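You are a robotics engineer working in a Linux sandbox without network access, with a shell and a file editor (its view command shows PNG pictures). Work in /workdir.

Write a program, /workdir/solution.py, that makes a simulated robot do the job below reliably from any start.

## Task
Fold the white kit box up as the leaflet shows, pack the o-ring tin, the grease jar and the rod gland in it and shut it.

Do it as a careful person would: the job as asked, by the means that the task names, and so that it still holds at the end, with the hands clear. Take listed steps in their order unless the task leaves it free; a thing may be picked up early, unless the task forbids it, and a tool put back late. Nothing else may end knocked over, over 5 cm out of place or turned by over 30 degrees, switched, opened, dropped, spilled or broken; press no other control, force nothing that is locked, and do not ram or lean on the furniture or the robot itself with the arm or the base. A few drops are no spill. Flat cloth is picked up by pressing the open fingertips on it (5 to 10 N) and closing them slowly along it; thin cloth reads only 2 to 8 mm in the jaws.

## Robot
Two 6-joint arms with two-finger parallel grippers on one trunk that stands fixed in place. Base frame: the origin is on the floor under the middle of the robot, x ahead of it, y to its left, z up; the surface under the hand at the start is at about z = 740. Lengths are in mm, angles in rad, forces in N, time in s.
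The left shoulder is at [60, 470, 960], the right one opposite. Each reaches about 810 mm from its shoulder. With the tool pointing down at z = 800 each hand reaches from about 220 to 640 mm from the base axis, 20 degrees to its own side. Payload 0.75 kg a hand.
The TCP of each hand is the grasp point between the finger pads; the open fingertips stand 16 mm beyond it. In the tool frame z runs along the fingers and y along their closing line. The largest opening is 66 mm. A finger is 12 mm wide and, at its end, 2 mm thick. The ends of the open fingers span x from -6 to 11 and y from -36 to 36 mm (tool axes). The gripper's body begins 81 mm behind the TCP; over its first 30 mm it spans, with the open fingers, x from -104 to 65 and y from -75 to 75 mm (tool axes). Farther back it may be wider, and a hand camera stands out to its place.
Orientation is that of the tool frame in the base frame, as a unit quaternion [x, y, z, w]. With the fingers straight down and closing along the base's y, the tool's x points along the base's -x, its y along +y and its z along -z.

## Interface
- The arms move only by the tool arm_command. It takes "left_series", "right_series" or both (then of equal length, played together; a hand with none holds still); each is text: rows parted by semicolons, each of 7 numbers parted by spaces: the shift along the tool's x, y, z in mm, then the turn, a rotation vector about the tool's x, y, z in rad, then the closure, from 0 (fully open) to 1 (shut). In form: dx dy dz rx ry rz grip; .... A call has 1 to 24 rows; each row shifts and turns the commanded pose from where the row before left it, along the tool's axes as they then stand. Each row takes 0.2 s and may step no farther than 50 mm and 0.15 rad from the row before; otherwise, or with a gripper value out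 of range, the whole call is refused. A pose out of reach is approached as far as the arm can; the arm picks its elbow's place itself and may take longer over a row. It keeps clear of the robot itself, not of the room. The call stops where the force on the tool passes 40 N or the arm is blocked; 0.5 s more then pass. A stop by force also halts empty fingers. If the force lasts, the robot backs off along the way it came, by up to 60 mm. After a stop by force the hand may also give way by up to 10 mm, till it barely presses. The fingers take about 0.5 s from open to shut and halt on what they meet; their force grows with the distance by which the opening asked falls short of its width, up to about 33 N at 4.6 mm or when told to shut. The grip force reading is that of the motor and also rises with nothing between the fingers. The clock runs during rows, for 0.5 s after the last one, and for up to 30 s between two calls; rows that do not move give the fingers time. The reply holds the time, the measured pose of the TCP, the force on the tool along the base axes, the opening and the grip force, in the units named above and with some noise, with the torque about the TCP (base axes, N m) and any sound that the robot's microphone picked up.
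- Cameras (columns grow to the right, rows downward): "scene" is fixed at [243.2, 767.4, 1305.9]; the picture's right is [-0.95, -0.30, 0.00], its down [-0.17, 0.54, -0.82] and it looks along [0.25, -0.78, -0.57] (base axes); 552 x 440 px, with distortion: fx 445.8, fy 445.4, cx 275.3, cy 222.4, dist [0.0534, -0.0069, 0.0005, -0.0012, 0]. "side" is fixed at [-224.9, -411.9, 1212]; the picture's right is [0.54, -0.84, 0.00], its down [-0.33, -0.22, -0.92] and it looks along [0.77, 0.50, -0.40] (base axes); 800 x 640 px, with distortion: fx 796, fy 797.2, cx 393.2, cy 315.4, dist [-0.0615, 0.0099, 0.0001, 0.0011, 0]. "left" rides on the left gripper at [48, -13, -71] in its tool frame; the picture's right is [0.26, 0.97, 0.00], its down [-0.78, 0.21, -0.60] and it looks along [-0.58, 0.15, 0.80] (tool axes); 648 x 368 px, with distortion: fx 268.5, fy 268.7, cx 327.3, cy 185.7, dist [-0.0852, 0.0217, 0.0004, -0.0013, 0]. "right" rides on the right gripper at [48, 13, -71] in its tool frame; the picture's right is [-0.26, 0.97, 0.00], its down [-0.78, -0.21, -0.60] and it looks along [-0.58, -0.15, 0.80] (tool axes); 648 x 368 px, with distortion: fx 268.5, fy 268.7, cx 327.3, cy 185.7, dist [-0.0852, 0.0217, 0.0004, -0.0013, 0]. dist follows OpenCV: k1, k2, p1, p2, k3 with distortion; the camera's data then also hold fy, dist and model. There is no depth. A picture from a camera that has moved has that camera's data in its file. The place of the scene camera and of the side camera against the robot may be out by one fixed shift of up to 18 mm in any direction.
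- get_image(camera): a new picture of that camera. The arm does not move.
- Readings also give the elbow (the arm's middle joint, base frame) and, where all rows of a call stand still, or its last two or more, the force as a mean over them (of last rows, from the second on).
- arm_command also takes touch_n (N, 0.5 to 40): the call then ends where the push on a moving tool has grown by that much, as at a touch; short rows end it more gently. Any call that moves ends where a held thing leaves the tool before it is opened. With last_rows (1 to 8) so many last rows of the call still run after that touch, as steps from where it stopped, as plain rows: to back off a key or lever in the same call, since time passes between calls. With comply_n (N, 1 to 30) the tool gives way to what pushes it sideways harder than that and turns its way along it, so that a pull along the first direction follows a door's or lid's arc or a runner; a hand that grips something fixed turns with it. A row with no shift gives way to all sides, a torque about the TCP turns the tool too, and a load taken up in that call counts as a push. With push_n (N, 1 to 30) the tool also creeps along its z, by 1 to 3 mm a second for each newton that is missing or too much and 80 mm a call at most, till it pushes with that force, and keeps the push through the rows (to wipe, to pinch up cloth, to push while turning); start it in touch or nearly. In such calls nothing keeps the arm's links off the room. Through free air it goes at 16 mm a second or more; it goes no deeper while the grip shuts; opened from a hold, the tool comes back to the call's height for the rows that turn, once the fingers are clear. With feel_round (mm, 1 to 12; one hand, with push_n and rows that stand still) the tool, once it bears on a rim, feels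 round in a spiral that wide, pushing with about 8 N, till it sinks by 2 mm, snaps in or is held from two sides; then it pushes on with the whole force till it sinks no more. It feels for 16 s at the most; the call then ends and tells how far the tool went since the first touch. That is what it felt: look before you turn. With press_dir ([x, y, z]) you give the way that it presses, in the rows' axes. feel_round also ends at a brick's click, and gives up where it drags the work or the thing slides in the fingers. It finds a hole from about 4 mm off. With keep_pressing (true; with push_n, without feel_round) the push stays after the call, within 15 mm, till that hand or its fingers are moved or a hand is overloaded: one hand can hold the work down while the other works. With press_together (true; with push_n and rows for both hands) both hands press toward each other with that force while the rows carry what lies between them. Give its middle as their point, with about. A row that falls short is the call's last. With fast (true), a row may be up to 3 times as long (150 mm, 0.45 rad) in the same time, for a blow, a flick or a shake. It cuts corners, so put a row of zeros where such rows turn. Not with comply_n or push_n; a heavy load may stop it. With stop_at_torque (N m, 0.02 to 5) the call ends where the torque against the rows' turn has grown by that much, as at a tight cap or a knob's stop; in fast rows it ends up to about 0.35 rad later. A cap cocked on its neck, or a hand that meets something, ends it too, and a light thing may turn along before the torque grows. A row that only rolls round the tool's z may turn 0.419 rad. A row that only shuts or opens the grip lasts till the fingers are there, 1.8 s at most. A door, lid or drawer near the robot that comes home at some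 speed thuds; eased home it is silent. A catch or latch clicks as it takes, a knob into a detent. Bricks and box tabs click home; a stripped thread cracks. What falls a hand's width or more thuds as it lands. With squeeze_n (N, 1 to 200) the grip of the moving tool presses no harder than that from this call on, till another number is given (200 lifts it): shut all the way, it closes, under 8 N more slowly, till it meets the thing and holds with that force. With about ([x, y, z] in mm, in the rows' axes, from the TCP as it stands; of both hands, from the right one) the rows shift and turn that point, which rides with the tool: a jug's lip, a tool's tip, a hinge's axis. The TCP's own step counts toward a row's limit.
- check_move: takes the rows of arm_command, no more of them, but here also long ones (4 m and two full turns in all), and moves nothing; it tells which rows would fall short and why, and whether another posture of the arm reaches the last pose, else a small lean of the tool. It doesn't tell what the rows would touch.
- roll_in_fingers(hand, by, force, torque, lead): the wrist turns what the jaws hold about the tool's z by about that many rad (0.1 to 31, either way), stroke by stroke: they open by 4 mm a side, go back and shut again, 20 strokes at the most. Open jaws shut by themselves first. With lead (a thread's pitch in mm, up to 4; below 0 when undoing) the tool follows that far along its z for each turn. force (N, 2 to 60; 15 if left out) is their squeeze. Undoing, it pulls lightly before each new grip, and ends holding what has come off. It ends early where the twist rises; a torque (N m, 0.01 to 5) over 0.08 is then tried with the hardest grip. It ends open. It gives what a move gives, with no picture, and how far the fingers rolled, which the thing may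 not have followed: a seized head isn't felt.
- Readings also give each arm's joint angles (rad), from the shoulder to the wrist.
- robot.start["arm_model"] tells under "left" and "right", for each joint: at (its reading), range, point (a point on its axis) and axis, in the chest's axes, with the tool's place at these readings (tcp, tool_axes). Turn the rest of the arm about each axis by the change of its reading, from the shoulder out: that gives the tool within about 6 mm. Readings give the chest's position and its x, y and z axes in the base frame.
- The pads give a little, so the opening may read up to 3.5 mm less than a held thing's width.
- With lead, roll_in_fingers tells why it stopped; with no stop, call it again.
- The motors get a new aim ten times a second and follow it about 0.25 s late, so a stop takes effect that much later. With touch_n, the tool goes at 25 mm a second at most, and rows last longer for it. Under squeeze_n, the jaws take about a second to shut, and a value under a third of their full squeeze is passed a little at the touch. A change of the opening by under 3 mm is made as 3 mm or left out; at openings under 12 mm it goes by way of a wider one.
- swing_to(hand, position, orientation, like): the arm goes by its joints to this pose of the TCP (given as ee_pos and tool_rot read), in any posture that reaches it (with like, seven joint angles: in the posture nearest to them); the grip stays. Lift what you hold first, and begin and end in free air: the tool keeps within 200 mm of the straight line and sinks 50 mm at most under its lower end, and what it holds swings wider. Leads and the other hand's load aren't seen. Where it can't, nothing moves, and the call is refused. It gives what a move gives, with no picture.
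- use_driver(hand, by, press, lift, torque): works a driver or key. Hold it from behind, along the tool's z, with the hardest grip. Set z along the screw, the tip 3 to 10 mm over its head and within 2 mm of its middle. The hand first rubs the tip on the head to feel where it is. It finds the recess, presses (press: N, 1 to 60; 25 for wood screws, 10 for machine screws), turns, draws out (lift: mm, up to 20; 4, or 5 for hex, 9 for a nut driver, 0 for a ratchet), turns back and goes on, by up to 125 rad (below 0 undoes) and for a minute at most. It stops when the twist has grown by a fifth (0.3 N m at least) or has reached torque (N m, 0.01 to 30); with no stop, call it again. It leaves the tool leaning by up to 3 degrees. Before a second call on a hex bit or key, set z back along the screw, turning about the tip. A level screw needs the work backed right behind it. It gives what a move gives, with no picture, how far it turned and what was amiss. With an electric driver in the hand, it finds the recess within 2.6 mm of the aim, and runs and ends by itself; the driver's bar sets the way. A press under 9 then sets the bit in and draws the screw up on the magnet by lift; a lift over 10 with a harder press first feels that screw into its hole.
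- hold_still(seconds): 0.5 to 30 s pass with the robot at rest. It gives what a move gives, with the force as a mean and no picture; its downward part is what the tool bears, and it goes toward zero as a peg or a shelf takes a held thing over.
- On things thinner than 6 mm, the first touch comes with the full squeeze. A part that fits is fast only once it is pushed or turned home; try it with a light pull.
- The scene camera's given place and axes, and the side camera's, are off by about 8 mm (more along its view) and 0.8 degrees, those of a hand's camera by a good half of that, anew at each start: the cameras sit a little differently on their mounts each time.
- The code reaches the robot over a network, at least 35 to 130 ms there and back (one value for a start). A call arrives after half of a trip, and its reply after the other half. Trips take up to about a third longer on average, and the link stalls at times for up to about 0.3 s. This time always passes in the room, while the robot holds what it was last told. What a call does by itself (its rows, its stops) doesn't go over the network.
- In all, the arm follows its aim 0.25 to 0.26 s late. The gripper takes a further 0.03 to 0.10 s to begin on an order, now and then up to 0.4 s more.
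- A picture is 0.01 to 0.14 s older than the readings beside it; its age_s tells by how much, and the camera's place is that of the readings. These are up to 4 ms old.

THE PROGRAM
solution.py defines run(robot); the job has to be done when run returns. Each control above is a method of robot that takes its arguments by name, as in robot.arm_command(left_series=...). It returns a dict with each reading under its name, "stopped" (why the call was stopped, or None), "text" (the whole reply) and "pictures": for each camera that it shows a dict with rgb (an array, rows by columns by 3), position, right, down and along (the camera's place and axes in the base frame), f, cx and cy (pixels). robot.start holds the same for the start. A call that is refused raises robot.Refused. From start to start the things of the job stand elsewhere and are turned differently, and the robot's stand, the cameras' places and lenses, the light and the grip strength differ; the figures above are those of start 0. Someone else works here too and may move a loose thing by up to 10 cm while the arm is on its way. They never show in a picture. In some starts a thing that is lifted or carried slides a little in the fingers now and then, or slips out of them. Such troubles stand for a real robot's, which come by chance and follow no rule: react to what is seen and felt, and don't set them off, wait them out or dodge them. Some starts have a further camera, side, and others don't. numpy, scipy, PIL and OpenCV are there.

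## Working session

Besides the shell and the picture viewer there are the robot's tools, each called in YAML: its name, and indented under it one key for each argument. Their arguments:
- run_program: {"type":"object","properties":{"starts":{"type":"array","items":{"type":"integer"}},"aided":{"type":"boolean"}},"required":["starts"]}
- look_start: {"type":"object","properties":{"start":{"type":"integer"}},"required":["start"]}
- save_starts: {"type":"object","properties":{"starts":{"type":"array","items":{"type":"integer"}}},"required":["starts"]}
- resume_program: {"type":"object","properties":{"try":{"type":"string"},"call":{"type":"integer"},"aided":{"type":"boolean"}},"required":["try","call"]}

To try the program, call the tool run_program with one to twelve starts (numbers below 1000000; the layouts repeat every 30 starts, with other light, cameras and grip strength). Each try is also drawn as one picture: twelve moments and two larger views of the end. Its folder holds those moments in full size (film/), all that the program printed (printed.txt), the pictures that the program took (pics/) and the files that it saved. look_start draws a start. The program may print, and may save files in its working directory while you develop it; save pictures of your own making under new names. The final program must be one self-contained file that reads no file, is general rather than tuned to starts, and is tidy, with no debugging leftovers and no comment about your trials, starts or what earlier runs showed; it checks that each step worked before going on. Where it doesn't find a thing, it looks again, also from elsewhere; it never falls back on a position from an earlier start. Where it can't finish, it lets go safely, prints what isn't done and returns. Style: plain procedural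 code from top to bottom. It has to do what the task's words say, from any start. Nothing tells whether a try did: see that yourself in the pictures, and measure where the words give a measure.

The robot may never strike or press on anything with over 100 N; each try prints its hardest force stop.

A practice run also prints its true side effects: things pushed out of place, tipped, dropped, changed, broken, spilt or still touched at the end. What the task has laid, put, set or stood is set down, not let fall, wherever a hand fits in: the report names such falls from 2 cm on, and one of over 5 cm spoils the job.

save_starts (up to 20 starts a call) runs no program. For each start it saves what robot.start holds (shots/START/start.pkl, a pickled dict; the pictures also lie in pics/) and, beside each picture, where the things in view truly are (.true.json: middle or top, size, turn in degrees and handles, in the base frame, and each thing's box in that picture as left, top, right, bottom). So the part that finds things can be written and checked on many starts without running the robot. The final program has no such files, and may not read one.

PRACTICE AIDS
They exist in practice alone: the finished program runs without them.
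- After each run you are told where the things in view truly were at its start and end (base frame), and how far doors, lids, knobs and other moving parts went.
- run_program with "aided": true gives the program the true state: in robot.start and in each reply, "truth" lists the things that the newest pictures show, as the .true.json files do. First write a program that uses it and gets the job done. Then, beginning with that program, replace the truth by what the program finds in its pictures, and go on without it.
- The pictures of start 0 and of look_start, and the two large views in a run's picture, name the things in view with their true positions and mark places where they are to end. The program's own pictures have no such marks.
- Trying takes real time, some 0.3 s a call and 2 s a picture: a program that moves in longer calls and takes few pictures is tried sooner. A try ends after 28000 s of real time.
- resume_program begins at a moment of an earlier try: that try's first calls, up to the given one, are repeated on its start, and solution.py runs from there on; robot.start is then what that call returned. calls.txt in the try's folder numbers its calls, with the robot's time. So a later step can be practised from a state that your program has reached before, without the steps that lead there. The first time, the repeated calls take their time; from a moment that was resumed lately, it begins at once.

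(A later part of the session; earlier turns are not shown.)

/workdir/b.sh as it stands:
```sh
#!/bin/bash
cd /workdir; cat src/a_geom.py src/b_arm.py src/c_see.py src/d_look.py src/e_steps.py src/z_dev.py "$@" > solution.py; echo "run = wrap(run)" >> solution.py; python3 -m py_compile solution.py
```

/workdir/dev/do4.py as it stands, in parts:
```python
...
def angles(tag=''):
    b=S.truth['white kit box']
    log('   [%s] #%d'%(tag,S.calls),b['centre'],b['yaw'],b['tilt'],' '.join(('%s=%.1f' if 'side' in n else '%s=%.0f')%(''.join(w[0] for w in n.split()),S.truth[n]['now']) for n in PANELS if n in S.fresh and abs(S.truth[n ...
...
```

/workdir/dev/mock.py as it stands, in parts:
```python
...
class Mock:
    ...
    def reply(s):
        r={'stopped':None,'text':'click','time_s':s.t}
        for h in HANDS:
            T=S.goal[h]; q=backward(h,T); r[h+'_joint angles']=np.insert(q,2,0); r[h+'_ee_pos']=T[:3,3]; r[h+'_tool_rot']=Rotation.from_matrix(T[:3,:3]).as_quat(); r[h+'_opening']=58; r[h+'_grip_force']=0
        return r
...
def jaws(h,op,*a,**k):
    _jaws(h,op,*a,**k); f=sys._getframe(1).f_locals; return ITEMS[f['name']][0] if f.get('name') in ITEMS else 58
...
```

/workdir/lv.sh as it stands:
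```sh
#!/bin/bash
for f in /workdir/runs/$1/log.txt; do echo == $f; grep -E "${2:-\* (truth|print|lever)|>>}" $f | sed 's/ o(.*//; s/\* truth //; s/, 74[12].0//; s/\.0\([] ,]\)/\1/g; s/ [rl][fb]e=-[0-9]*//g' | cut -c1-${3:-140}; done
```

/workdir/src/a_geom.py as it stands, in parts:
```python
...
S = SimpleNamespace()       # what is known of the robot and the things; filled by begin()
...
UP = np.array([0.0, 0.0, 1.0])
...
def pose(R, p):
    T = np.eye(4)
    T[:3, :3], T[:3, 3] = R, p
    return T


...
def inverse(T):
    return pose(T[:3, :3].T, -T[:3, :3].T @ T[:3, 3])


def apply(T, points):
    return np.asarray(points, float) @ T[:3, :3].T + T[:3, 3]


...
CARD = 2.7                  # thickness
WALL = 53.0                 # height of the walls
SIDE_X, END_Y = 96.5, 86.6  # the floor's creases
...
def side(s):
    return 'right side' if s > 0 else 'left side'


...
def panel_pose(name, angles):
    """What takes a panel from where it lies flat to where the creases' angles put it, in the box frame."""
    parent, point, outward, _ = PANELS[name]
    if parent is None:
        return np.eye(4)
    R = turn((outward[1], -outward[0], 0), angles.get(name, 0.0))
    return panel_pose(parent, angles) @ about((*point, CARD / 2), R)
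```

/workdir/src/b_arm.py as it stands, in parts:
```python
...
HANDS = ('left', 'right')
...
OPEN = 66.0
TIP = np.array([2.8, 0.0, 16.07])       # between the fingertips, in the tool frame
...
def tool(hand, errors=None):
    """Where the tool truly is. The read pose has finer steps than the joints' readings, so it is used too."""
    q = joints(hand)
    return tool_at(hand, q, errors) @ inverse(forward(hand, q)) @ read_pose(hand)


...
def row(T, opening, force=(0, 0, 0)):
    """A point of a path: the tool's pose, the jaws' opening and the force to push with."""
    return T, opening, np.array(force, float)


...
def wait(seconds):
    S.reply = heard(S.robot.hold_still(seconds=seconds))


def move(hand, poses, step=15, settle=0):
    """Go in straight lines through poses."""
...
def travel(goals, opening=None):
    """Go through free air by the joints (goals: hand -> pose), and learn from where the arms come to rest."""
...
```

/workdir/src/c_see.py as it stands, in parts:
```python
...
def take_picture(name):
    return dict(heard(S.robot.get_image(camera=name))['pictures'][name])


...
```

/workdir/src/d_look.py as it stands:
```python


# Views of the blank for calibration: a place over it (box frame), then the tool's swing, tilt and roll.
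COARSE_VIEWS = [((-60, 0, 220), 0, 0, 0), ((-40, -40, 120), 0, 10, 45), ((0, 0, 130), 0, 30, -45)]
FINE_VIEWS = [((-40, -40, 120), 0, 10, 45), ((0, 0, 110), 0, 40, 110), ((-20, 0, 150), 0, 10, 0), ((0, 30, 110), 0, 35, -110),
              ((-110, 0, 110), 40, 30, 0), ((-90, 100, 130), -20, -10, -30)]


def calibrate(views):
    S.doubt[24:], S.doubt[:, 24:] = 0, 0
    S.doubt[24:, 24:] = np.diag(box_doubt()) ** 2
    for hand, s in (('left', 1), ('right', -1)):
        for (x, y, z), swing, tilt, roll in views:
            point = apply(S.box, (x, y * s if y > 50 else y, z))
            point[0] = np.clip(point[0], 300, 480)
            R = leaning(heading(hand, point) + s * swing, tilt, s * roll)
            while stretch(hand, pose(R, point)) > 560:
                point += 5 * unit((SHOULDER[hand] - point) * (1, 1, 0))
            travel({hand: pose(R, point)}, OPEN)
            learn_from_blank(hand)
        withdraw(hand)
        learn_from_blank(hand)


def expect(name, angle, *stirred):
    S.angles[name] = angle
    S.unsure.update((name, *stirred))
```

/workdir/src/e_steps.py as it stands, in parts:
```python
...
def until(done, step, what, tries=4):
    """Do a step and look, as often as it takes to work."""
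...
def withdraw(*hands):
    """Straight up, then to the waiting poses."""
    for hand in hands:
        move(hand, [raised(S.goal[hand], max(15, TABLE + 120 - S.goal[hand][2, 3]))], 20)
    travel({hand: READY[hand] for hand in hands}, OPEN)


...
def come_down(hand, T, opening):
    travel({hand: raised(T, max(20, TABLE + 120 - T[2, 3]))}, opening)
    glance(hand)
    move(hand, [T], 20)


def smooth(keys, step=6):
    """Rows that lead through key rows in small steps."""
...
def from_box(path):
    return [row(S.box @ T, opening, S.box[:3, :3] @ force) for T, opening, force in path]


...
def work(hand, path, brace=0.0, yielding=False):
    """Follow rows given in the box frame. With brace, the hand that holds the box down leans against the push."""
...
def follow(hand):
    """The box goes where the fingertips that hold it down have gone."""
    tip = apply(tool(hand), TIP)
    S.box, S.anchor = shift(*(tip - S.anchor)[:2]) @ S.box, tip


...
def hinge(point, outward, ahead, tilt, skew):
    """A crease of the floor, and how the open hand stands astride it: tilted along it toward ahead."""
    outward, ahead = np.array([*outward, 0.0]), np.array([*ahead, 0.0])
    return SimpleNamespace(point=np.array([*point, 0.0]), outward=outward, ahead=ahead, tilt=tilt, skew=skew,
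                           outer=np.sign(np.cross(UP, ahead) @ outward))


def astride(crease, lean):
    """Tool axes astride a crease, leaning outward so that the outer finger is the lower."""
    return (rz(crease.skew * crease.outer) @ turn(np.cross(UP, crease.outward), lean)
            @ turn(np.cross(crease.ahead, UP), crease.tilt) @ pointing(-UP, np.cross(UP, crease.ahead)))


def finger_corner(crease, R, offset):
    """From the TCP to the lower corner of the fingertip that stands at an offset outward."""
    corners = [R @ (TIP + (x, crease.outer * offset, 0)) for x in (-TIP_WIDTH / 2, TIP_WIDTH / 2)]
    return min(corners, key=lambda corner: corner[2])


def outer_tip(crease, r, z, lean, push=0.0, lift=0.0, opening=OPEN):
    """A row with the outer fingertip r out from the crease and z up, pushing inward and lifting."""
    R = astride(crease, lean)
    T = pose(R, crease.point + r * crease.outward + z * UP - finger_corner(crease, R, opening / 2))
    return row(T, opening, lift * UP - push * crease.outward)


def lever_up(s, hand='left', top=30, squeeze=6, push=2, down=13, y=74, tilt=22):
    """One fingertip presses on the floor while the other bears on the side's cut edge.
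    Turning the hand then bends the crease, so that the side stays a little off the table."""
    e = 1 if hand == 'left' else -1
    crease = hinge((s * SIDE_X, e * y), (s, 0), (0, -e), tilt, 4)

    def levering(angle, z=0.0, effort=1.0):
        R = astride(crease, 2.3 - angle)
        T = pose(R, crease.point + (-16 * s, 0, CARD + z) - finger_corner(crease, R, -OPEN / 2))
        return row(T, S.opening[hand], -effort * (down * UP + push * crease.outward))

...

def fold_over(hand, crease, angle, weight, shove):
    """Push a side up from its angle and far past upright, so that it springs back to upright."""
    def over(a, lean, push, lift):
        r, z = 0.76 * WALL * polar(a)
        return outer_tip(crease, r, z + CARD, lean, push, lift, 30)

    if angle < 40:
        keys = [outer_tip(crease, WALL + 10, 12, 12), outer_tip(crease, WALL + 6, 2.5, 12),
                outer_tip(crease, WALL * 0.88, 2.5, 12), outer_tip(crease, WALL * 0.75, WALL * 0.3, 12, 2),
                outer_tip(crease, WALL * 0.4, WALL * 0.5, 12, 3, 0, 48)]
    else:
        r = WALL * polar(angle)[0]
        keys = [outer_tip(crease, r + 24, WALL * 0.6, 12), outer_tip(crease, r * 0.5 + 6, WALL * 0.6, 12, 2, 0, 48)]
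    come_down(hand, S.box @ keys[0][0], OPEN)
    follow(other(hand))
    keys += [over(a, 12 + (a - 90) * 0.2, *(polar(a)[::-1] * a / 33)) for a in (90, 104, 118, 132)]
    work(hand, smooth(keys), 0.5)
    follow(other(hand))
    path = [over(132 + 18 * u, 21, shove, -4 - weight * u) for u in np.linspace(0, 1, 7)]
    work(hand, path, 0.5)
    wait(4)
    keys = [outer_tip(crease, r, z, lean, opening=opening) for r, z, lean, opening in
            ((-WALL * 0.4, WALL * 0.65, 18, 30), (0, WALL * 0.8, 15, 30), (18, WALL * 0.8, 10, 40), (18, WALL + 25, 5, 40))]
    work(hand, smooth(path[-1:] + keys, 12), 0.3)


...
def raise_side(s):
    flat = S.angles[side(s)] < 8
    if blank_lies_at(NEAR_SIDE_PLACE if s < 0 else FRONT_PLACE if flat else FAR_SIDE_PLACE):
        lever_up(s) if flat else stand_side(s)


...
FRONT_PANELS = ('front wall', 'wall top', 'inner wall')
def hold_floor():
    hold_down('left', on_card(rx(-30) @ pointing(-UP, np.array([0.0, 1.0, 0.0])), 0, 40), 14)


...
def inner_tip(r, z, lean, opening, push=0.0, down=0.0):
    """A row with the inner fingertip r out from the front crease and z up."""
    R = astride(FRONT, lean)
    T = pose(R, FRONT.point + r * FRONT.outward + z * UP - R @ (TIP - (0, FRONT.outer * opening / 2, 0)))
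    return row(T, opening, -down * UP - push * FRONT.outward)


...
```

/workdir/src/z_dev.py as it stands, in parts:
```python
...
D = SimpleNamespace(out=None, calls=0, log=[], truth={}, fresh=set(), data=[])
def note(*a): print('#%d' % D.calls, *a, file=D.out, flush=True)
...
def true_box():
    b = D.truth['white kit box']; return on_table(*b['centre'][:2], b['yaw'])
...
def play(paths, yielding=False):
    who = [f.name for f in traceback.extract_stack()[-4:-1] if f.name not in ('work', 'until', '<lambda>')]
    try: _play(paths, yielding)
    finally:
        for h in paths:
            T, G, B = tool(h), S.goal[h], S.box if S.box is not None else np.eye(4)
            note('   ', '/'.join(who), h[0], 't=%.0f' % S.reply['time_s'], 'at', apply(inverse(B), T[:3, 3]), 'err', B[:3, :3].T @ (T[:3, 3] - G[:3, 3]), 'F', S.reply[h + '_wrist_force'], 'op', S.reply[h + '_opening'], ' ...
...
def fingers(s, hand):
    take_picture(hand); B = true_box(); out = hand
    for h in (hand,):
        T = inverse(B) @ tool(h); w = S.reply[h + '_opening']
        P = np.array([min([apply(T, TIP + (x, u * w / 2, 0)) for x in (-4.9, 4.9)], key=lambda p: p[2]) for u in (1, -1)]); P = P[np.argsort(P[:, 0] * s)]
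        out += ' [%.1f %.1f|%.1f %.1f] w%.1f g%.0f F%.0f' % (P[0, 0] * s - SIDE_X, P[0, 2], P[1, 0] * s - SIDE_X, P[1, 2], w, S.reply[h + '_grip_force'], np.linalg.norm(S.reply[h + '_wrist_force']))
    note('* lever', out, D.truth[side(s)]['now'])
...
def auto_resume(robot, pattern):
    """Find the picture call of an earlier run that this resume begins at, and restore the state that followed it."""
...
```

```bash
cd /workdir && ./lv.sh 080_start8
```

```text
== /workdir/runs/080_start8/log.txt
#112 * lever test ('left', 9, 6, 2)
#118 * lever left [-11.4 2.7|52.1 0.3] w63.7 g3 F20 0.0
#120 * lever left [-9.5 2.7|51.9 9.1] w61.9 g8 F18 9.5
#128 look [438, 46] -4 0 
#128 * lever test ('right', 9, 6, 2)
#134 * lever right [-12.2 2.0|52.4 -0.1] w64.8 g5 F20 0.0
#136 * lever right [-8.5 2.4|51.5 9.3] w60.5 g7 F24 9.0
#144 look [442, 46] -2 0 
#144 * lever test ('left', 9, 6, 0)
#150 * lever left [-10.9 2.8|52.3 0.6] w63.4 g6 F21 0.1
#152 * lever left [-11.1 2.8|41.4 8.5] w52.9 g1 F17 0.8
#160 look [440, 51] -3 0 
#160 * lever test ('right', 9, 6, 0)
#166 * lever right [-8.5 2.4|53 0.2] w61.6 g7 F20 0.4
#168 * lever right [-6.7 2.8|44.7 8.5] w51.8 g1 F17 1.1
#176 look [440, 49] -1 0 
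#176 * lever test ('left', 9, 9, 1)
#182 * lever left [-11.2 2.6|52 0.3] w63.4 g7 F21 0.8
#184 * lever left [-9.5 2.9|52.3 9.6] w62.3 g7 F19 10.5
#192 look [443, 50] -3 0 
#192 * lever test ('right', 9, 9, 1)
#198 * lever right [-11.7 2.4|53 0.3] w64.8 g7 F19 0.1
#200 * lever right [-9.9 2.6|51.6 9.3] w61.9 g6 F22 8.7
#208 look [441, 48] -1 0 
#208 * lever test ('left', 9, 4, 1)
#214 * lever left [-6.2 2.5|53 0.3] w59.4 g4 F20 0.1
#216 * lever left [-6 2.8|43.3 8.3] w49.7 g0 F16 0.7
#224 look [443, 53] -2 0 
#224 * lever test ('right', 9, 4, 1)
#230 * lever right [-10.3 2.5|52.2 0.4] w62.6 g3 F19 0.3
#232 * lever right [-8.2 2.9|40.8 8.1] w49.3 g1 F15 0.5
#240 look [442, 50] 0 0 
#240 * lever test ('left', 30, 6, 2)
#246 * lever left [-10.7 2.7|52.9 0.5] w63.7 g4 F19 0.3
#248 * lever left [-10.3 2.9|51.1 9.5] w61.9 g8 F21 9.6
#250 * lever left [-9.4 3.3|39.4 17] w50.8 g0 F16 0.1
#252 * lever left [-10.5 3.8|34.3 26.7] w50.4 g0 F18 0.1
#261 look [442, 54] -1 0 
```

```bash
cd /workdir && python3 - <<'E'
s=open('src/e_steps.py').read()
old=s[s.index("def lever_up(s"):s.index("def fold_over(")]
new='''def levering(hand, crease, angle, z=0.0, effort=1.0):
    """A row with the hand turned by an angle about its inner fingertip, which presses on the floor."""
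    R = astride(crease, 2.3 - angle)
    T = pose(R, crease.point - 16 * crease.outward + (CARD + z) * UP - finger_corner(crease, R, -OPEN / 2))
    return row(T, S.opening[hand], -effort * (14 * UP + 2 * crease.outward))


def take_edge(hand, crease):
    """Slide the outer fingertip along the table to the side's cut edge, set the inner one on the floor, and squeeze."""
    keys = ((6, 7, 6, 0, 0), (6, 3, 6, 0, 0), (6, 0, 6, 0, 1), (6, 0, 6, 0, 2), (3, 0, 6, 2, 2), (0, 0, 6, 2, 2), (-3, 0, 6, 2, 2),
            (-3, 0, 6, 2, 2), (-3, 0, 4, 2, 2), (-3, 0, 2.3, 2, 4), (-3, 0, 2.3, 2, 8), (-3, 0, 2.3, 2, 14), (-3, 0, 2.3, 2, 14))
    work(hand, [outer_tip(crease, WALL + r, z, lean, push, -down) for r, z, lean, push, down in keys])
    jaws(hand, 46, 1, squeeze_n=9)


def leave_edge(hand, crease, angle):
    work(hand, [levering(hand, crease, angle, 0, effort) for effort in (0.8, 0.6, 0.4)], yielding=True)
    S.opening[hand] = min(OPEN, S.reply[hand + '_opening'] + 1)
    work(hand, [levering(hand, crease, angle, z, 0) for z in (0, 5, 12)], yielding=True)
    jaws(hand, OPEN, 1, squeeze_n=200)


def lever_up(s):
    """One hand takes the side by its cut edge and tilts, so that the other gets a full hold on the raised edge.
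    That one then bends the crease, and the side stays a little off the table."""
    first, second = (hinge((s * SIDE_X, e * 74), (s, 0), (0, -e), 23 - e, 4) for e in (1, -1))
    for hand, crease in zip(HANDS, (first, second)):
        come_down(hand, S.box @ outer_tip(crease, WALL + 6, 12, 6)[0], OPEN)
    take_edge('left', first)
    expect(side(s), 16)
    work('left', [levering('left', first, angle) for angle in (1, 3, 5, 7.5)], yielding=True)
    fingers(s, 'left')
    take_edge('right', second)
    fingers(s, 'right')
    leave_edge('left', first, 7.5)
    fingers(s, 'right')
    work('right', [levering('right', second, angle) for angle in np.linspace(1, 26, 13)], yielding=True)
    fingers(s, 'right')
    wait(2)
    leave_edge('right', second, 26)
    withdraw(*HANDS)


'''
s=s.replace(old,new)
open('src/e_steps.py','w').write(s)
E
cat > src/x.py <<'E'

def run(robot):
    auto_resume(robot, '076_start*')
    for s in (-1, 1):
        until(lambda: S.angles[side(s)] > (82 if s < 0 else 8), lambda: raise_side(s), 'folding up the ' + side(s), 5)
E
./b.sh src/y_truth.py src/x.py
```

```text
(no output)
```

resume_program:
  try: "076_start8"
  call: 112
  aided: true

```text
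start 8: the program ran to its end; ended at 426 s after 136 calls; force stops 0; side effects: none; picture: runs/081_start8/film.png
truly, at the start (base frame, mm): white kit box middle [415.0, 178.0, 741.0], turned -48.0 degrees; o-ring tin middle [472.0, -109.0, 751.0], turned 42.0 degrees; white kit box inside top [416.0, 179.0, 743.0], turned -48.0 degrees; grease jar middle [559.0, -280.0, 752.0], turned 83.0 degrees; rod gland middle [349.0, -245.0, 751.0], turned 161.0 degrees; white kit box front wall middle [331.0, 102.0, 741.0], turned to -0.0 degrees (shut 90.0, open 0.0); white kit box wall top middle [309.0, 82.0, 741.0], turned to -0.0 degrees (shut 90.0, open 0.0); white kit box inner wall middle [287.0, 62.0, 741.0], turned to -0.0 degrees (shut 90.0, open 0.0); white kit box right front ear middle [414.0, 11.0, 741.0], turned to -0.0 degrees (shut 90.0, open 0.0); white kit box left front ear middle [249.0, 194.0, 741.0], turned to -0.0 degrees (shut 90.0, open 0.0); white kit box right side middle [498.0, 87.0, 741.0], turned to 0.0 degrees (shut 90.0, open 0.0); white kit box left side middle [332.0, 269.0, 741.0], turned to 0.0 degrees (shut 90.0, open 0.0); white kit box back wall middle [499.0, 254.0, 741.0], turned to -0.0 degrees (shut 90.0, open 0.0); white kit box right back ear middle [581.0, 162.0, 741.0], turned to 0.0 degrees (shut 90.0, open 0.0); white kit box left back ear middle [416.0, 345.0, 741.0], turned to 0.0 degrees (shut 90.0, open 0.0); white kit box lid middle [579.0, 327.0, 741.0], turned to 0.0 degrees (shut 90.0, open 0.0)
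truly, at the end (base frame, mm): white kit box middle [354.0, 26.0, 742.0], turned -2.0 degrees; o-ring tin middle [455.0, -263.0, 751.0], turned 28.0 degrees; white kit box inside top [354.0, 28.0, 743.0], turned -2.0 degrees; grease jar middle [559.0, -280.0, 752.0], turned 83.0 degrees; rod gland middle [349.0, -245.0, 751.0], turned 161.0 degrees; white kit box left front ear middle [239.0, -79.0, 767.0], turned to -28.1 degrees (shut 90.0, open 0.0); white kit box inner wall middle [348.0, -146.0, 742.0], turned to 0.1 degrees (shut 90.0, open 0.0); white kit box wall top middle [349.0, -117.0, 742.0], turned to -0.1 degrees (shut 90.0, open 0.0); white kit box front wall middle [350.0, -87.0, 742.0], turned to 0.2 degrees (shut 90.0, open 0.0); white kit box lid flap middle [365.0, 351.0, 742.0], turned to 0.3 degrees (shut 90.0, open 0.0); white kit box lid middle [361.0, 247.0, 741.0], turned to 0.0 degrees (shut 90.0, open 0.0); white kit box left lid wing middle [249.0, 254.0, 742.0], turned to 0.2 degrees (shut 90.0, open 0.0); white kit box left side middle [256.0, 29.0, 768.0], turned to 87.2 degrees (shut 90.0, open 0.0); white kit box right front ear middle [473.0, -90.0, 748.0], turned to 0.2 degrees (shut 90.0, open 0.0); white kit box left back ear middle [246.0, 139.0, 767.0], turned to -28.2 degrees (shut 90.0, open 0.0); white kit box right lid wing middle [474.0, 247.0, 742.0], turned to 0.3 degrees (shut 90.0, open 0.0)
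truly, parts that move: white kit box front wall turns from 90 (shut) to 0 (open) degrees: -0 at the start, -0 to 0.3 on the way, 0.2 at the end; white kit box wall top turns from 90 (shut) to 0 (open) degrees: -0 at the start, -0.1 to -0 on the way, -0.1 at the end; white kit box inner wall turns from 90 (shut) to 0 (open) degrees: -0 at the start, -0 to 0.1 on the way, 0.1 at the end; white kit box right front ear turns from 90 (shut) to 0 (open) degrees: -0 at the start, -0 to 0.2 on the way, 0.2 at the end; white kit box left front ear turns from 90 (shut) to 0 (open) degrees: -0 at the start, -55.6 to -0 on the way, -28.1 at the end; white kit box right side turns from 90 (shut) to 0 (open) degrees: 0 at the start, 0 to 32.5 on the way, 13.6 at the end; white kit box left side turns from 90 (shut) to 0 (open) degrees: 0 at the start, 0 to 154.4 on the way, 87.2 at the end; white kit box back wall turns from 90 (shut) to 0 (open) degrees: -0 at the start, -0 to 0.1 on the way, -0 at the end
```

```bash
cd /workdir && ./lv.sh 081_start8
```

```text
== /workdir/runs/081_start8/log.txt
#122 * lever left [-7.7 2.6|51.4 7.4] w59.4 g8 F20 7.9
#125 * lever right [-12 2.3|52.6 0.2] w64.8 g5 F19 7.9
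#129 * lever right [-13.2 2.3|51.3 0.1] w64.8 g6 F19 7.9
#131 * lever right [-4.5 3.4|37.4 21.3] w45.7 g0 F19 0.7
#141 look [437, 45] -3 0 
#151 * lever left [-9.1 2.8|51.8 7.6] w61.2 g8 F21 8.2
#154 * lever right [-10.1 2.2|51.9 0.2] w62.3 g8 F21 8.3
#158 * lever right [-10 2.3|52.1 0.3] w62.3 g7 F20 8.3
#160 * lever right [-7.2 3.5|45.9 26.3] w58 g6 F27 34.8
#170 look [446, 46] -2 0 ls=16
#185 look [434, 41] -1 0 ls=16
#204 look [433, 43] -1 0 ls=88
#219 look [372, 25] -1 0 ls=87
#229 * lever left [-12.3 2.5|52.2 6.6] w64.8 g6 F22 8.0
#232 * lever right [-5.6 2.9|52.2 0.3] w58 g8 F22 8.2
#236 * lever right [-5.2 3.1|52.1 0.4] w57.6 g7 F17 7.9
#238 * lever right [2.6 3.6|48.6 22.9] w50 g6 F18 32.4
#248 look [354, 26] -2 0 rs=14 ls=87
```

```bash
cd /workdir && python3 - <<'E'
s=open('src/e_steps.py').read()
old=s[s.index("def levering(hand, crease"):s.index("def fold_over(")]
new='''def take_edge(hand, crease):
    """Slide the outer fingertip along the table to the side's cut edge, set the inner one on the floor, and squeeze."""
    keys = ((6, 7, 6, 0, 0), (6, 3, 6, 0, 0), (6, 0, 6, 0, 1), (6, 0, 6, 0, 2), (3, 0, 6, 2, 2), (0, 0, 6, 2, 2), (-3, 0, 6, 2, 2),
            (-3, 0, 6, 2, 2), (-3, 0, 4, 2, 2), (-3, 0, 2.3, 2, 4), (-3, 0, 2.3, 2, 8), (-3, 0, 2.3, 2, 14), (-3, 0, 2.3, 2, 14))
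    work(hand, [outer_tip(crease, WALL + r, z, lean, push, -down) for r, z, lean, push, down in keys])
    jaws(hand, 46, 1, squeeze_n=9)


def lever(creases, angles, heights=(0,), efforts=(1,)):
    """Turn hands (hand -> crease) about their inner fingertips, which press on the floor."""
    paths = {hand: [] for hand in creases}
    for hand, crease in creases.items():
        for angle, z, effort in np.broadcast(angles, heights, efforts):
            R = astride(crease, 2.3 - angle)
            T = pose(R, crease.point - 16 * crease.outward + (CARD + z) * UP - finger_corner(crease, R, -OPEN / 2))
            paths[hand] += from_box([row(T, S.opening[hand], -effort * (14 * UP + 1.5 * crease.outward))])
    play(paths, yielding=True)


def leave_edge(creases, angle):
    lever(creases, angle, 0, (0.8, 0.6, 0.4))
    S.opening.update({hand: min(OPEN, S.reply[hand + '_opening'] + 1) for hand in creases})
    lever(creases, angle, (0, 5, 12), 0)
    for hand in creases:
        jaws(hand, OPEN, 1, squeeze_n=200)


def lever_up(s):
    """One hand lifts the side a little by its cut edge, so that both get a full hold on that edge.
    Turning both then bends the crease, and the side stays off the table."""
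    creases = {hand: hinge((s * SIDE_X, e * 74), (s, 0), (0, -e), 23 - e, 4) for hand, e in zip(HANDS, (1, -1))}
    first = {'left': creases['left']}
    for hand in HANDS:
        come_down(hand, S.box @ outer_tip(creases[hand], WALL + 6, 12, 6)[0], OPEN)
    take_edge('left', creases['left'])
    expect(side(s), 16)
    lever(first, (1, 3, 5, 7.5))
    fingers(s, 'left')
    take_edge('right', creases['right'])
    leave_edge(first, 7.5)
    take_edge('left', creases['left'])
    fingers(s, 'right')
    lever(creases, np.linspace(1, 26, 13))
    fingers(s, 'left')
    fingers(s, 'right')
    wait(2)
    leave_edge(creases, 26)
    withdraw(*HANDS)


'''
s=s.replace(old,new)
open('src/e_steps.py','w').write(s)
E
cat > src/x.py <<'E'

def run(robot):
    auto_resume(robot, '076_start*')
    for s in (-1, 1):
        until(lambda: S.angles[side(s)] > (82 if s < 0 else 8), lambda: raise_side(s), 'folding up the ' + side(s), 5)
E
./b.sh src/y_truth.py src/x.py
```

```text
(no output)
```

resume_program:
  try: "076_start8"
  call: 112
  aided: true

```text
start 8: the program ran to its end; ended at 397 s after 113 calls; force stops 0; side effects: none; picture: runs/082_start8/film.png
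truly, at the start (base frame, mm): white kit box middle [415.0, 178.0, 741.0], turned -48.0 degrees; o-ring tin middle [472.0, -109.0, 751.0], turned 42.0 degrees; white kit box inside top [416.0, 179.0, 743.0], turned -48.0 degrees; grease jar middle [559.0, -280.0, 752.0], turned 83.0 degrees; rod gland middle [349.0, -245.0, 751.0], turned 161.0 degrees; white kit box front wall middle [331.0, 102.0, 741.0], turned to -0.0 degrees (shut 90.0, open 0.0); white kit box wall top middle [309.0, 82.0, 741.0], turned to -0.0 degrees (shut 90.0, open 0.0); white kit box inner wall middle [287.0, 62.0, 741.0], turned to -0.0 degrees (shut 90.0, open 0.0); white kit box right front ear middle [414.0, 11.0, 741.0], turned to -0.0 degrees (shut 90.0, open 0.0); white kit box left front ear middle [249.0, 194.0, 741.0], turned to -0.0 degrees (shut 90.0, open 0.0); white kit box right side middle [498.0, 87.0, 741.0], turned to 0.0 degrees (shut 90.0, open 0.0); white kit box left side middle [332.0, 269.0, 741.0], turned to 0.0 degrees (shut 90.0, open 0.0); white kit box back wall middle [499.0, 254.0, 741.0], turned to -0.0 degrees (shut 90.0, open 0.0); white kit box right back ear middle [581.0, 162.0, 741.0], turned to 0.0 degrees (shut 90.0, open 0.0); white kit box left back ear middle [416.0, 345.0, 741.0], turned to 0.0 degrees (shut 90.0, open 0.0); white kit box lid middle [579.0, 327.0, 741.0], turned to 0.0 degrees (shut 90.0, open 0.0)
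truly, at the end (base frame, mm): white kit box middle [357.0, 30.0, 741.0], turned -1.0 degrees; o-ring tin middle [455.0, -263.0, 751.0], turned 28.0 degrees; white kit box inside top [357.0, 31.0, 743.0], turned -1.0 degrees; grease jar middle [559.0, -280.0, 752.0], turned 83.0 degrees; rod gland middle [349.0, -245.0, 751.0], turned 161.0 degrees; white kit box left front ear middle [242.0, -76.0, 768.0], turned to -31.5 degrees (shut 90.0, open 0.0); white kit box inner wall middle [353.0, -143.0, 742.0], turned to 0.1 degrees (shut 90.0, open 0.0); white kit box wall top middle [354.0, -114.0, 742.0], turned to -0.1 degrees (shut 90.0, open 0.0); white kit box front wall middle [355.0, -84.0, 742.0], turned to 0.1 degrees (shut 90.0, open 0.0); white kit box lid flap middle [365.0, 354.0, 742.0], turned to 0.3 degrees (shut 90.0, open 0.0); white kit box lid middle [363.0, 251.0, 742.0], turned to -0.0 degrees (shut 90.0, open 0.0); white kit box left lid wing middle [250.0, 257.0, 742.0], turned to 0.3 degrees (shut 90.0, open 0.0); white kit box left side middle [260.0, 32.0, 768.0], turned to 88.2 degrees (shut 90.0, open 0.0); white kit box left back ear middle [247.0, 140.0, 768.0], turned to -31.5 degrees (shut 90.0, open 0.0); white kit box right front ear middle [477.0, -86.0, 748.0], turned to -0.3 degrees (shut 90.0, open 0.0); white kit box right lid wing middle [475.0, 252.0, 742.0], turned to 0.3 degrees (shut 90.0, open 0.0)
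truly, parts that move: white kit box front wall turns from 90 (shut) to 0 (open) degrees: -0 at the start, -0 to 0.3 on the way, 0.1 at the end; white kit box wall top turns from 90 (shut) to 0 (open) degrees: -0 at the start, -0.2 to -0 on the way, -0.1 at the end; white kit box inner wall turns from 90 (shut) to 0 (open) degrees: -0 at the start, -0 to 0.2 on the way, 0.1 at the end; white kit box right front ear turns from 90 (shut) to 0 (open) degrees: -0 at the start, -0.3 to 0.3 on the way, -0.3 at the end; white kit box left front ear turns from 90 (shut) to 0 (open) degrees: -0 at the start, -64 to -0 on the way, -31.5 at the end; white kit box right side turns from 90 (shut) to 0 (open) degrees: 0 at the start, 0 to 33.5 on the way, 14.6 at the end; white kit box left side turns from 90 (shut) to 0 (open) degrees: 0 at the start, 0 to 156.9 on the way, 88.2 at the end; white kit box back wall turns from 90 (shut) to 0 (open) degrees: -0 at the start, -0 to 0.1 on the way, 0 at the end
```

```bash
cd /workdir && ./lv.sh 082_start8
```

```text
== /workdir/runs/082_start8/log.txt
#122 * lever left [-8.2 2.8|51.3 7.9] w59.8 g9 F21 8.2
#130 * lever right [-11 2.1|52.4 -0] w63.7 g8 F19 8.1
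#132 * lever left [-1.1 3.7|46.3 24.2] w51.8 g6 F23 30.7
#133 * lever right [-7.7 3.4|45.6 26.4] w58.3 g6 F26 30.9
#144 look [444, 46] -4 0 ls=12
#159 look [439, 44] -3 0 ls=12
#178 look [440, 48] -2 0 ls=89
#193 look [375, 25] -1 0 ls=88
#203 * lever left [-11.4 2.3|52.4 7] w64.1 g8 F22 8.4
#211 * lever right [-4.7 2.8|52.2 0.1] w57.2 g6 F14 8.1
#213 * lever left [1.2 3.2|47.4 22.3] w50 g6 F22 33.4
#214 * lever right [3.6 3.5|48.3 22.4] w48.6 g8 F21 33.4
#225 look [357, 30] -1 0 rs=14 ls=88
```

```bash
cd /workdir && sed -i 's/lever(creases, np.linspace(1, 26, 13))/lever(creases, np.linspace(1, 28, 14))/; s/leave_edge(creases, 26)/leave_edge(creases, 28)/' src/e_steps.py && cat > src/x.py <<'E'

def tabs(tag):
    D.fresh = set(); take_picture('scene')
    if not all(n in D.fresh for n in FRONT_PANELS): take_picture('right')
    a = {n: D.truth[n]['now'] for n in FRONT_PANELS}
    T = inverse(true_box()) @ tool('right'); w = S.reply['right_opening']
    P = np.array([apply(T, TIP + (0, u * w / 2, 0))[1:] for u in (1, -1)]); P = P[np.argsort(-P[:, 0])]
    note('* tabs', tag, list(a.values()), 'tab', apply(panel_pose('inner wall', a), (0, -201.4, 1.35))[1:], 'op', w, S.reply['right_grip_force'], 'tips', P[0], P[1], 'rs', D.truth[side(1)]['now'], 'ls', D.truth[side(-1)]['now'], 'box', true_box()[:2, 3])
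def run(robot):
    auto_resume(robot, '076_start*')
    hold_floor()
    travel({'right': S.box @ inner_tip(70, 120, 20, OPEN)[0]}, OPEN)
    move('right', [S.box @ inner_tip(70, 78, 20, OPEN)[0]], 20)
    follow('left')
    keys = [inner_tip(*key) for key in ((70, 78, 20, OPEN), (20, 78, 20, OPEN, 1), (-15, 72, 20, OPEN, 2, 1), (-38, 60, 22, 64, 1, 2), (-43, 50, 20, 57, 0, 3), (-41, 36, 12, 49, 0, 4),
        (-33, 24, 5, 38, 0, 4), (-30, 15, 0, 33, 0, 2), (-30, 12, 0, 33, 0, 1))]
    for i in range(len(keys) - 1):
        work('right', smooth(keys[i:i + 2], 4), 0.3, True); tabs(i)
    withdraw('left'); tabs('left off')
    jaws('right', 0, 6); tabs('hard')
    take_picture('left')
E
./b.sh src/y_truth.py src/x.py
```

```text
(no output)
```

resume_program:
  try: "076_start13"
  call: 388
  aided: true

```text
start 13: the program ran to its end; ended at 696 s after 28 calls; force stops 0; side effects: kit box front is still touched; kit box inner is still touched; picture: runs/083_start13/film.png
truly, at the start (base frame, mm): white kit box middle [418.0, 53.0, 741.0], turned -11.0 degrees; o-ring tin middle [311.0, -264.0, 751.0], turned -135.0 degrees; white kit box inside top [419.0, 54.0, 743.0], turned -11.0 degrees; grease jar middle [469.0, -228.0, 752.0], turned 2.0 degrees; rod gland middle [547.0, -319.0, 751.0], turned 169.0 degrees; white kit box front wall middle [397.0, -58.0, 741.0], turned to -0.0 degrees (shut 90.0, open 0.0); white kit box left front ear middle [276.0, -34.0, 741.0], turned to -0.0 degrees (shut 90.0, open 0.0); white kit box left side middle [298.0, 76.0, 741.0], turned to 0.0 degrees (shut 90.0, open 0.0); white kit box wall top middle [391.0, -88.0, 741.0], turned to -0.0 degrees (shut 90.0, open 0.0); white kit box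 inner wall middle [385.0, -117.0, 741.0], turned to -0.0 degrees (shut 90.0, open 0.0); white kit box left back ear middle [319.0, 187.0, 741.0], turned to 0.0 degrees (shut 90.0, open 0.0); white kit box back wall middle [440.0, 164.0, 741.0], turned to -0.0 degrees (shut 90.0, open 0.0); white kit box right front ear middle [518.0, -81.0, 741.0], turned to -0.0 degrees (shut 90.0, open 0.0); white kit box right side middle [539.0, 29.0, 741.0], turned to 0.0 degrees (shut 90.0, open 0.0); white kit box right back ear middle [561.0, 140.0, 741.0], turned to 0.0 degrees (shut 90.0, open 0.0); white kit box lid middle [461.0, 270.0, 741.0], turned to 0.0 degrees (shut 90.0, open 0.0)
truly, at the end (base frame, mm): white kit box middle [360.0, 34.0, 741.0], turned 2.0 degrees; o-ring tin middle [311.0, -264.0, 751.0], turned -135.0 degrees; white kit box inside top [360.0, 35.0, 743.0], turned 2.0 degrees; grease jar middle [471.0, -265.0, 752.0], turned -1.0 degrees; rod gland middle [547.0, -319.0, 751.0], turned 169.0 degrees; white kit box inner wall middle [363.0, -38.0, 770.0], turned to 65.0 degrees (shut 90.0, open 0.0); white kit box front wall middle [363.0, -53.0, 768.0], turned to 88.9 degrees (shut 90.0, open 0.0); white kit box wall top middle [363.0, -50.0, 794.0], turned to 95.4 degrees (shut 90.0, open 0.0); white kit box left front ear middle [296.0, -52.0, 768.0], turned to 89.6 degrees (shut 90.0, open 0.0); white kit box right front ear middle [430.0, -47.0, 768.0], turned to 89.6 degrees (shut 90.0, open 0.0); white kit box left side middle [264.0, 30.0, 768.0], turned to 90.3 degrees (shut 90.0, open 0.0); white kit box right side middle [456.0, 37.0, 768.0], turned to 90.5 degrees (shut 90.0, open 0.0); white kit box right back ear middle [424.0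, 119.0, 768.0], turned to 90.0 degrees (shut 90.0, open 0.0); white kit box left back ear middle [290.0, 114.0, 768.0], turned to 89.6 degrees (shut 90.0, open 0.0); white kit box back wall middle [355.0, 147.0, 741.0], turned to 0.0 degrees (shut 90.0, open 0.0); white kit box lid middle [351.0, 255.0, 741.0], turned to -0.0 degrees (shut 90.0, open 0.0)
truly, parts that move: white kit box front wall turns from 90 (shut) to 0 (open) degrees: -0 at the start, -7.9 to 90.7 on the way, 88.9 at the end; white kit box left front ear turns from 90 (shut) to 0 (open) degrees: -0 at the start, -53.5 to 155.9 on the way, 89.6 at the end; white kit box left side turns from 90 (shut) to 0 (open) degrees: 0 at the start, 0 to 153.8 on the way, 90.3 at the end; white kit box wall top turns from 90 (shut) to 0 (open) degrees: -0 at the start, -0.3 to 98 on the way, 95.4 at the end; white kit box inner wall turns from 90 (shut) to 0 (open) degrees: -0 at the start, -0 to 65 on the way, 65 at the end; white kit box left back ear turns from 90 (shut) to 0 (open) degrees: 0 at the start, -53.5 to 154.7 on the way, 89.6 at the end; white kit box back wall turns from 90 (shut) to 0 (open) degrees: -0 at the start, -3.4 to 2.1 on the way, 0 at the end; white kit box right front ear turns from 90 (shut) to 0 (open) degrees: -0 at the start, -71.2 to 155.9 on the way, 89.6 at the end
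```

resume_program:
  try: "076_start13"
  call: 426
  aided: true

```text
start 13: the program ran to its end; ended at 768 s after 28 calls; force stops 0; side effects: kit box front is still touched; kit box inner is still touched; picture: runs/084_start13/film.png
truly, at the start (base frame, mm): white kit box middle [418.0, 53.0, 741.0], turned -11.0 degrees; o-ring tin middle [311.0, -264.0, 751.0], turned -135.0 degrees; white kit box inside top [419.0, 54.0, 743.0], turned -11.0 degrees; grease jar middle [469.0, -228.0, 752.0], turned 2.0 degrees; rod gland middle [547.0, -319.0, 751.0], turned 169.0 degrees; white kit box front wall middle [397.0, -58.0, 741.0], turned to -0.0 degrees (shut 90.0, open 0.0); white kit box left front ear middle [276.0, -34.0, 741.0], turned to -0.0 degrees (shut 90.0, open 0.0); white kit box left side middle [298.0, 76.0, 741.0], turned to 0.0 degrees (shut 90.0, open 0.0); white kit box wall top middle [391.0, -88.0, 741.0], turned to -0.0 degrees (shut 90.0, open 0.0); white kit box inner wall middle [385.0, -117.0, 741.0], turned to -0.0 degrees (shut 90.0, open 0.0); white kit box left back ear middle [319.0, 187.0, 741.0], turned to 0.0 degrees (shut 90.0, open 0.0); white kit box back wall middle [440.0, 164.0, 741.0], turned to -0.0 degrees (shut 90.0, open 0.0); white kit box right front ear middle [518.0, -81.0, 741.0], turned to -0.0 degrees (shut 90.0, open 0.0); white kit box right side middle [539.0, 29.0, 741.0], turned to 0.0 degrees (shut 90.0, open 0.0); white kit box right back ear middle [561.0, 140.0, 741.0], turned to 0.0 degrees (shut 90.0, open 0.0); white kit box lid middle [461.0, 270.0, 741.0], turned to 0.0 degrees (shut 90.0, open 0.0)
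truly, at the end (base frame, mm): white kit box middle [360.0, 48.0, 742.0], turned 3.0 degrees; o-ring tin middle [311.0, -264.0, 751.0], turned -135.0 degrees; white kit box inside top [360.0, 49.0, 743.0], turned 3.0 degrees; grease jar middle [471.0, -265.0, 752.0], turned -1.0 degrees; rod gland middle [547.0, -319.0, 751.0], turned 169.0 degrees; white kit box inner wall middle [365.0, -27.0, 792.0], turned to 80.4 degrees (shut 90.0, open 0.0); white kit box front wall middle [366.0, -47.0, 767.0], turned to 72.2 degrees (shut 90.0, open 0.0); white kit box wall top middle [366.0, -54.0, 795.0], turned to 40.4 degrees (shut 90.0, open 0.0); white kit box left front ear middle [298.0, -40.0, 768.0], turned to 88.6 degrees (shut 90.0, open 0.0); white kit box right front ear middle [432.0, -32.0, 768.0], turned to 89.3 degrees (shut 90.0, open 0.0); white kit box left side middle [264.0, 42.0, 768.0], turned to 90.1 degrees (shut 90.0, open 0.0); white kit box right side middle [456.0, 53.0, 768.0], turned to 90.6 degrees (shut 90.0, open 0.0); white kit box left back ear middle [289.0, 127.0, 768.0], turned to 88.9 degrees (shut 90.0, open 0.0); white kit box right back ear middle [422.0, 135.0, 768.0], turned to 89.4 degrees (shut 90.0, open 0.0); white kit box back wall middle [354.0, 161.0, 742.0], turned to -0.1 degrees (shut 90.0, open 0.0); white kit box lid middle [348.0, 269.0, 741.0], turned to 0.0 degrees (shut 90.0, open 0.0)
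truly, parts that move: white kit box front wall turns from 90 (shut) to 0 (open) degrees: -0 at the start, -0 to 90.7 on the way, 72.2 at the end; white kit box left front ear turns from 90 (shut) to 0 (open) degrees: -0 at the start, -0 to 98.1 on the way, 88.6 at the end; white kit box left side turns from 90 (shut) to 0 (open) degrees: 0 at the start, 0 to 90.7 on the way, 90.1 at the end; white kit box wall top turns from 90 (shut) to 0 (open) degrees: -0 at the start, -0 to 98.5 on the way, 40.4 at the end; white kit box inner wall turns from 90 (shut) to 0 (open) degrees: -0 at the start, -0 to 86.8 on the way, 80.4 at the end; white kit box left back ear turns from 90 (shut) to 0 (open) degrees: 0 at the start, 0 to 89.7 on the way, 88.9 at the end; white kit box back wall turns from 90 (shut) to 0 (open) degrees: -0 at the start, -0.1 to 0.4 on the way, -0.1 at the end; white kit box right front ear turns from 90 (shut) to 0 (open) degrees: -0 at the start, -0 to 104 on the way, 89.3 at the end
```

```bash
cd /workdir && ./lv.sh '08[34]_start13' '\* tabs|>>' 200
```

```text
== /workdir/runs/083_start13/log.txt
#396 * tabs 0 [55.2, 54.2, 1.6] tab [-94.8 102.6] op 65.9 0.2 tips [-106.2   80.1] [-168.    57.4] rs 80.5 ls 86.4 box [360.  29.]
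#398 * tabs 1 [76.4, 67.5, 3.2] tab [-47.3  86.7] op 65.9 0.1 tips [-71.   73.7] [-132.8   51.1] rs 80.5 ls 86.4 box [360.  29.]
#400 * tabs 2 [90.7, 76.2, 8] tab [-24.5  60.7] op 65.8 0 tips [-48.5  60.8] [-109.4   36. ] rs 86.1 ls 87.4 box [360.  29.]
#402 * tabs 3 [90.2, 91.7, 11] tab [-25.9  41.7] op 56.3 1.1 tips [-46.   48.6] [-99.   29.5] rs 90.3 ls 89.5 box [360.  29.]
#404 * tabs 4 [89.8, 98, 23.7] tab [-33.1  24.6] op 49 0.2 tips [-47.1  36.2] [-94.9  25.7] rs 90.5 ls 90.3 box [360.  29.]
#406 * tabs 5 [90, 98, 45.3] tab [-46.9   9.2] op 38.2 1.1 tips [-54.2  23.8] [-92.2  20.3] rs 90.5 ls 90.4 box [360.  29.]
#408 * tabs 6 [90.1, 98, 50.9] tab [-51.3   6.1] op 33.3 1 tips [-54.4  17.5] [-87.7  17.2] rs 90.5 ls 90.4 box [360.  29.]
#410 * tabs 7 [90.1, 97.9, 51.9] tab [-52.1   5.7] op 33.3 0.9 tips [-53.7  14.9] [-87.   14.6] rs 90.5 ls 90.4 box [360.  29.]
#413 * tabs left off [90.1, 97.4, 51.9] tab [-51.7   6. ] op 33.6 1.5 tips [-52.9  14.2] [-86.5  14. ] rs 90.5 ls 90.4 box [360.  29.]
#415 * tabs hard [88.9, 95.5, 64.9] tab [-61.3   2.3] op 23.4 21.1 tips [-63.4  13.8] [-86.8  13.6] rs 90.5 ls 90.3 box [360.  34.]
== /workdir/runs/084_start13/log.txt
#434 * tabs 0 [51.9, 57.2, 49.3] tab [-65.8  69.7] op 65.8 0.1 tips [-104.8   78.9] [-166.6   56.3] rs 90.6 ls 88.2 box [359.  43.]
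#436 * tabs 1 [51.9, 57.2, 49.3] tab [-65.8  69.7] op 65.8 0 tips [-70.2  71.7] [-132.    49.2] rs 90.6 ls 88.2 box [359.  43.]
#438 * tabs 2 [55.6, 57.2, 49.3] tab [-61.5  68.3] op 65.9 0.6 tips [-49.7  56.9] [-110.9   32.6] rs 90.6 ls 88.2 box [359.  43.]
#440 * tabs 3 [60.7, 57.2, 49.3] tab [-55.6  65.8] op 56.6 0.7 tips [-48.2  43.2] [-101.8   24.8] rs 90.6 ls 88.2 box [359.  43.]
#442 * tabs 4 [63.9, 56.9, 55.5] tab [-51.5  58.3] op 51 7.5 tips [-50.8  30.9] [-100.9   21.1] rs 90.6 ls 88.2 box [359.  43.]
#444 * tabs 5 [66.7, 42.4, 75.5] tab [-50.4  52. ] op 48.6 18.2 tips [-53.5  25.1] [-101.9   21.2] rs 90.6 ls 89.1 box [359.  44.]
#446 * tabs 6 [71.9, 42.4, 76.4] tab [-46.2  47.7] op 48.3 17.7 tips [-51.5  21.4] [-99.8  21.4] rs 90.6 ls 90.7 box [359.  44.]
#448 * tabs 7 [74, 41.1, 77.4] tab [-44.6  46.5] op 47.8 21 tips [-49.7  20. ] [-97.5  20. ] rs 90.6 ls 90.3 box [359.  44.]
#451 * tabs left off [72.2, 40.4, 80.4] tab [-46.5  45.7] op 47.4 19.9 tips [-51.1  19.2] [-98.5  18.9] rs 90.6 ls 90.1 box [360.  47.]
#453 * tabs hard [72.2, 40.4, 80.4] tab [-46.5  45.7] op 47.4 20.2 tips [-52.   19.3] [-99.4  19. ] rs 90.6 ls 90.1 box [360.  48.]
```

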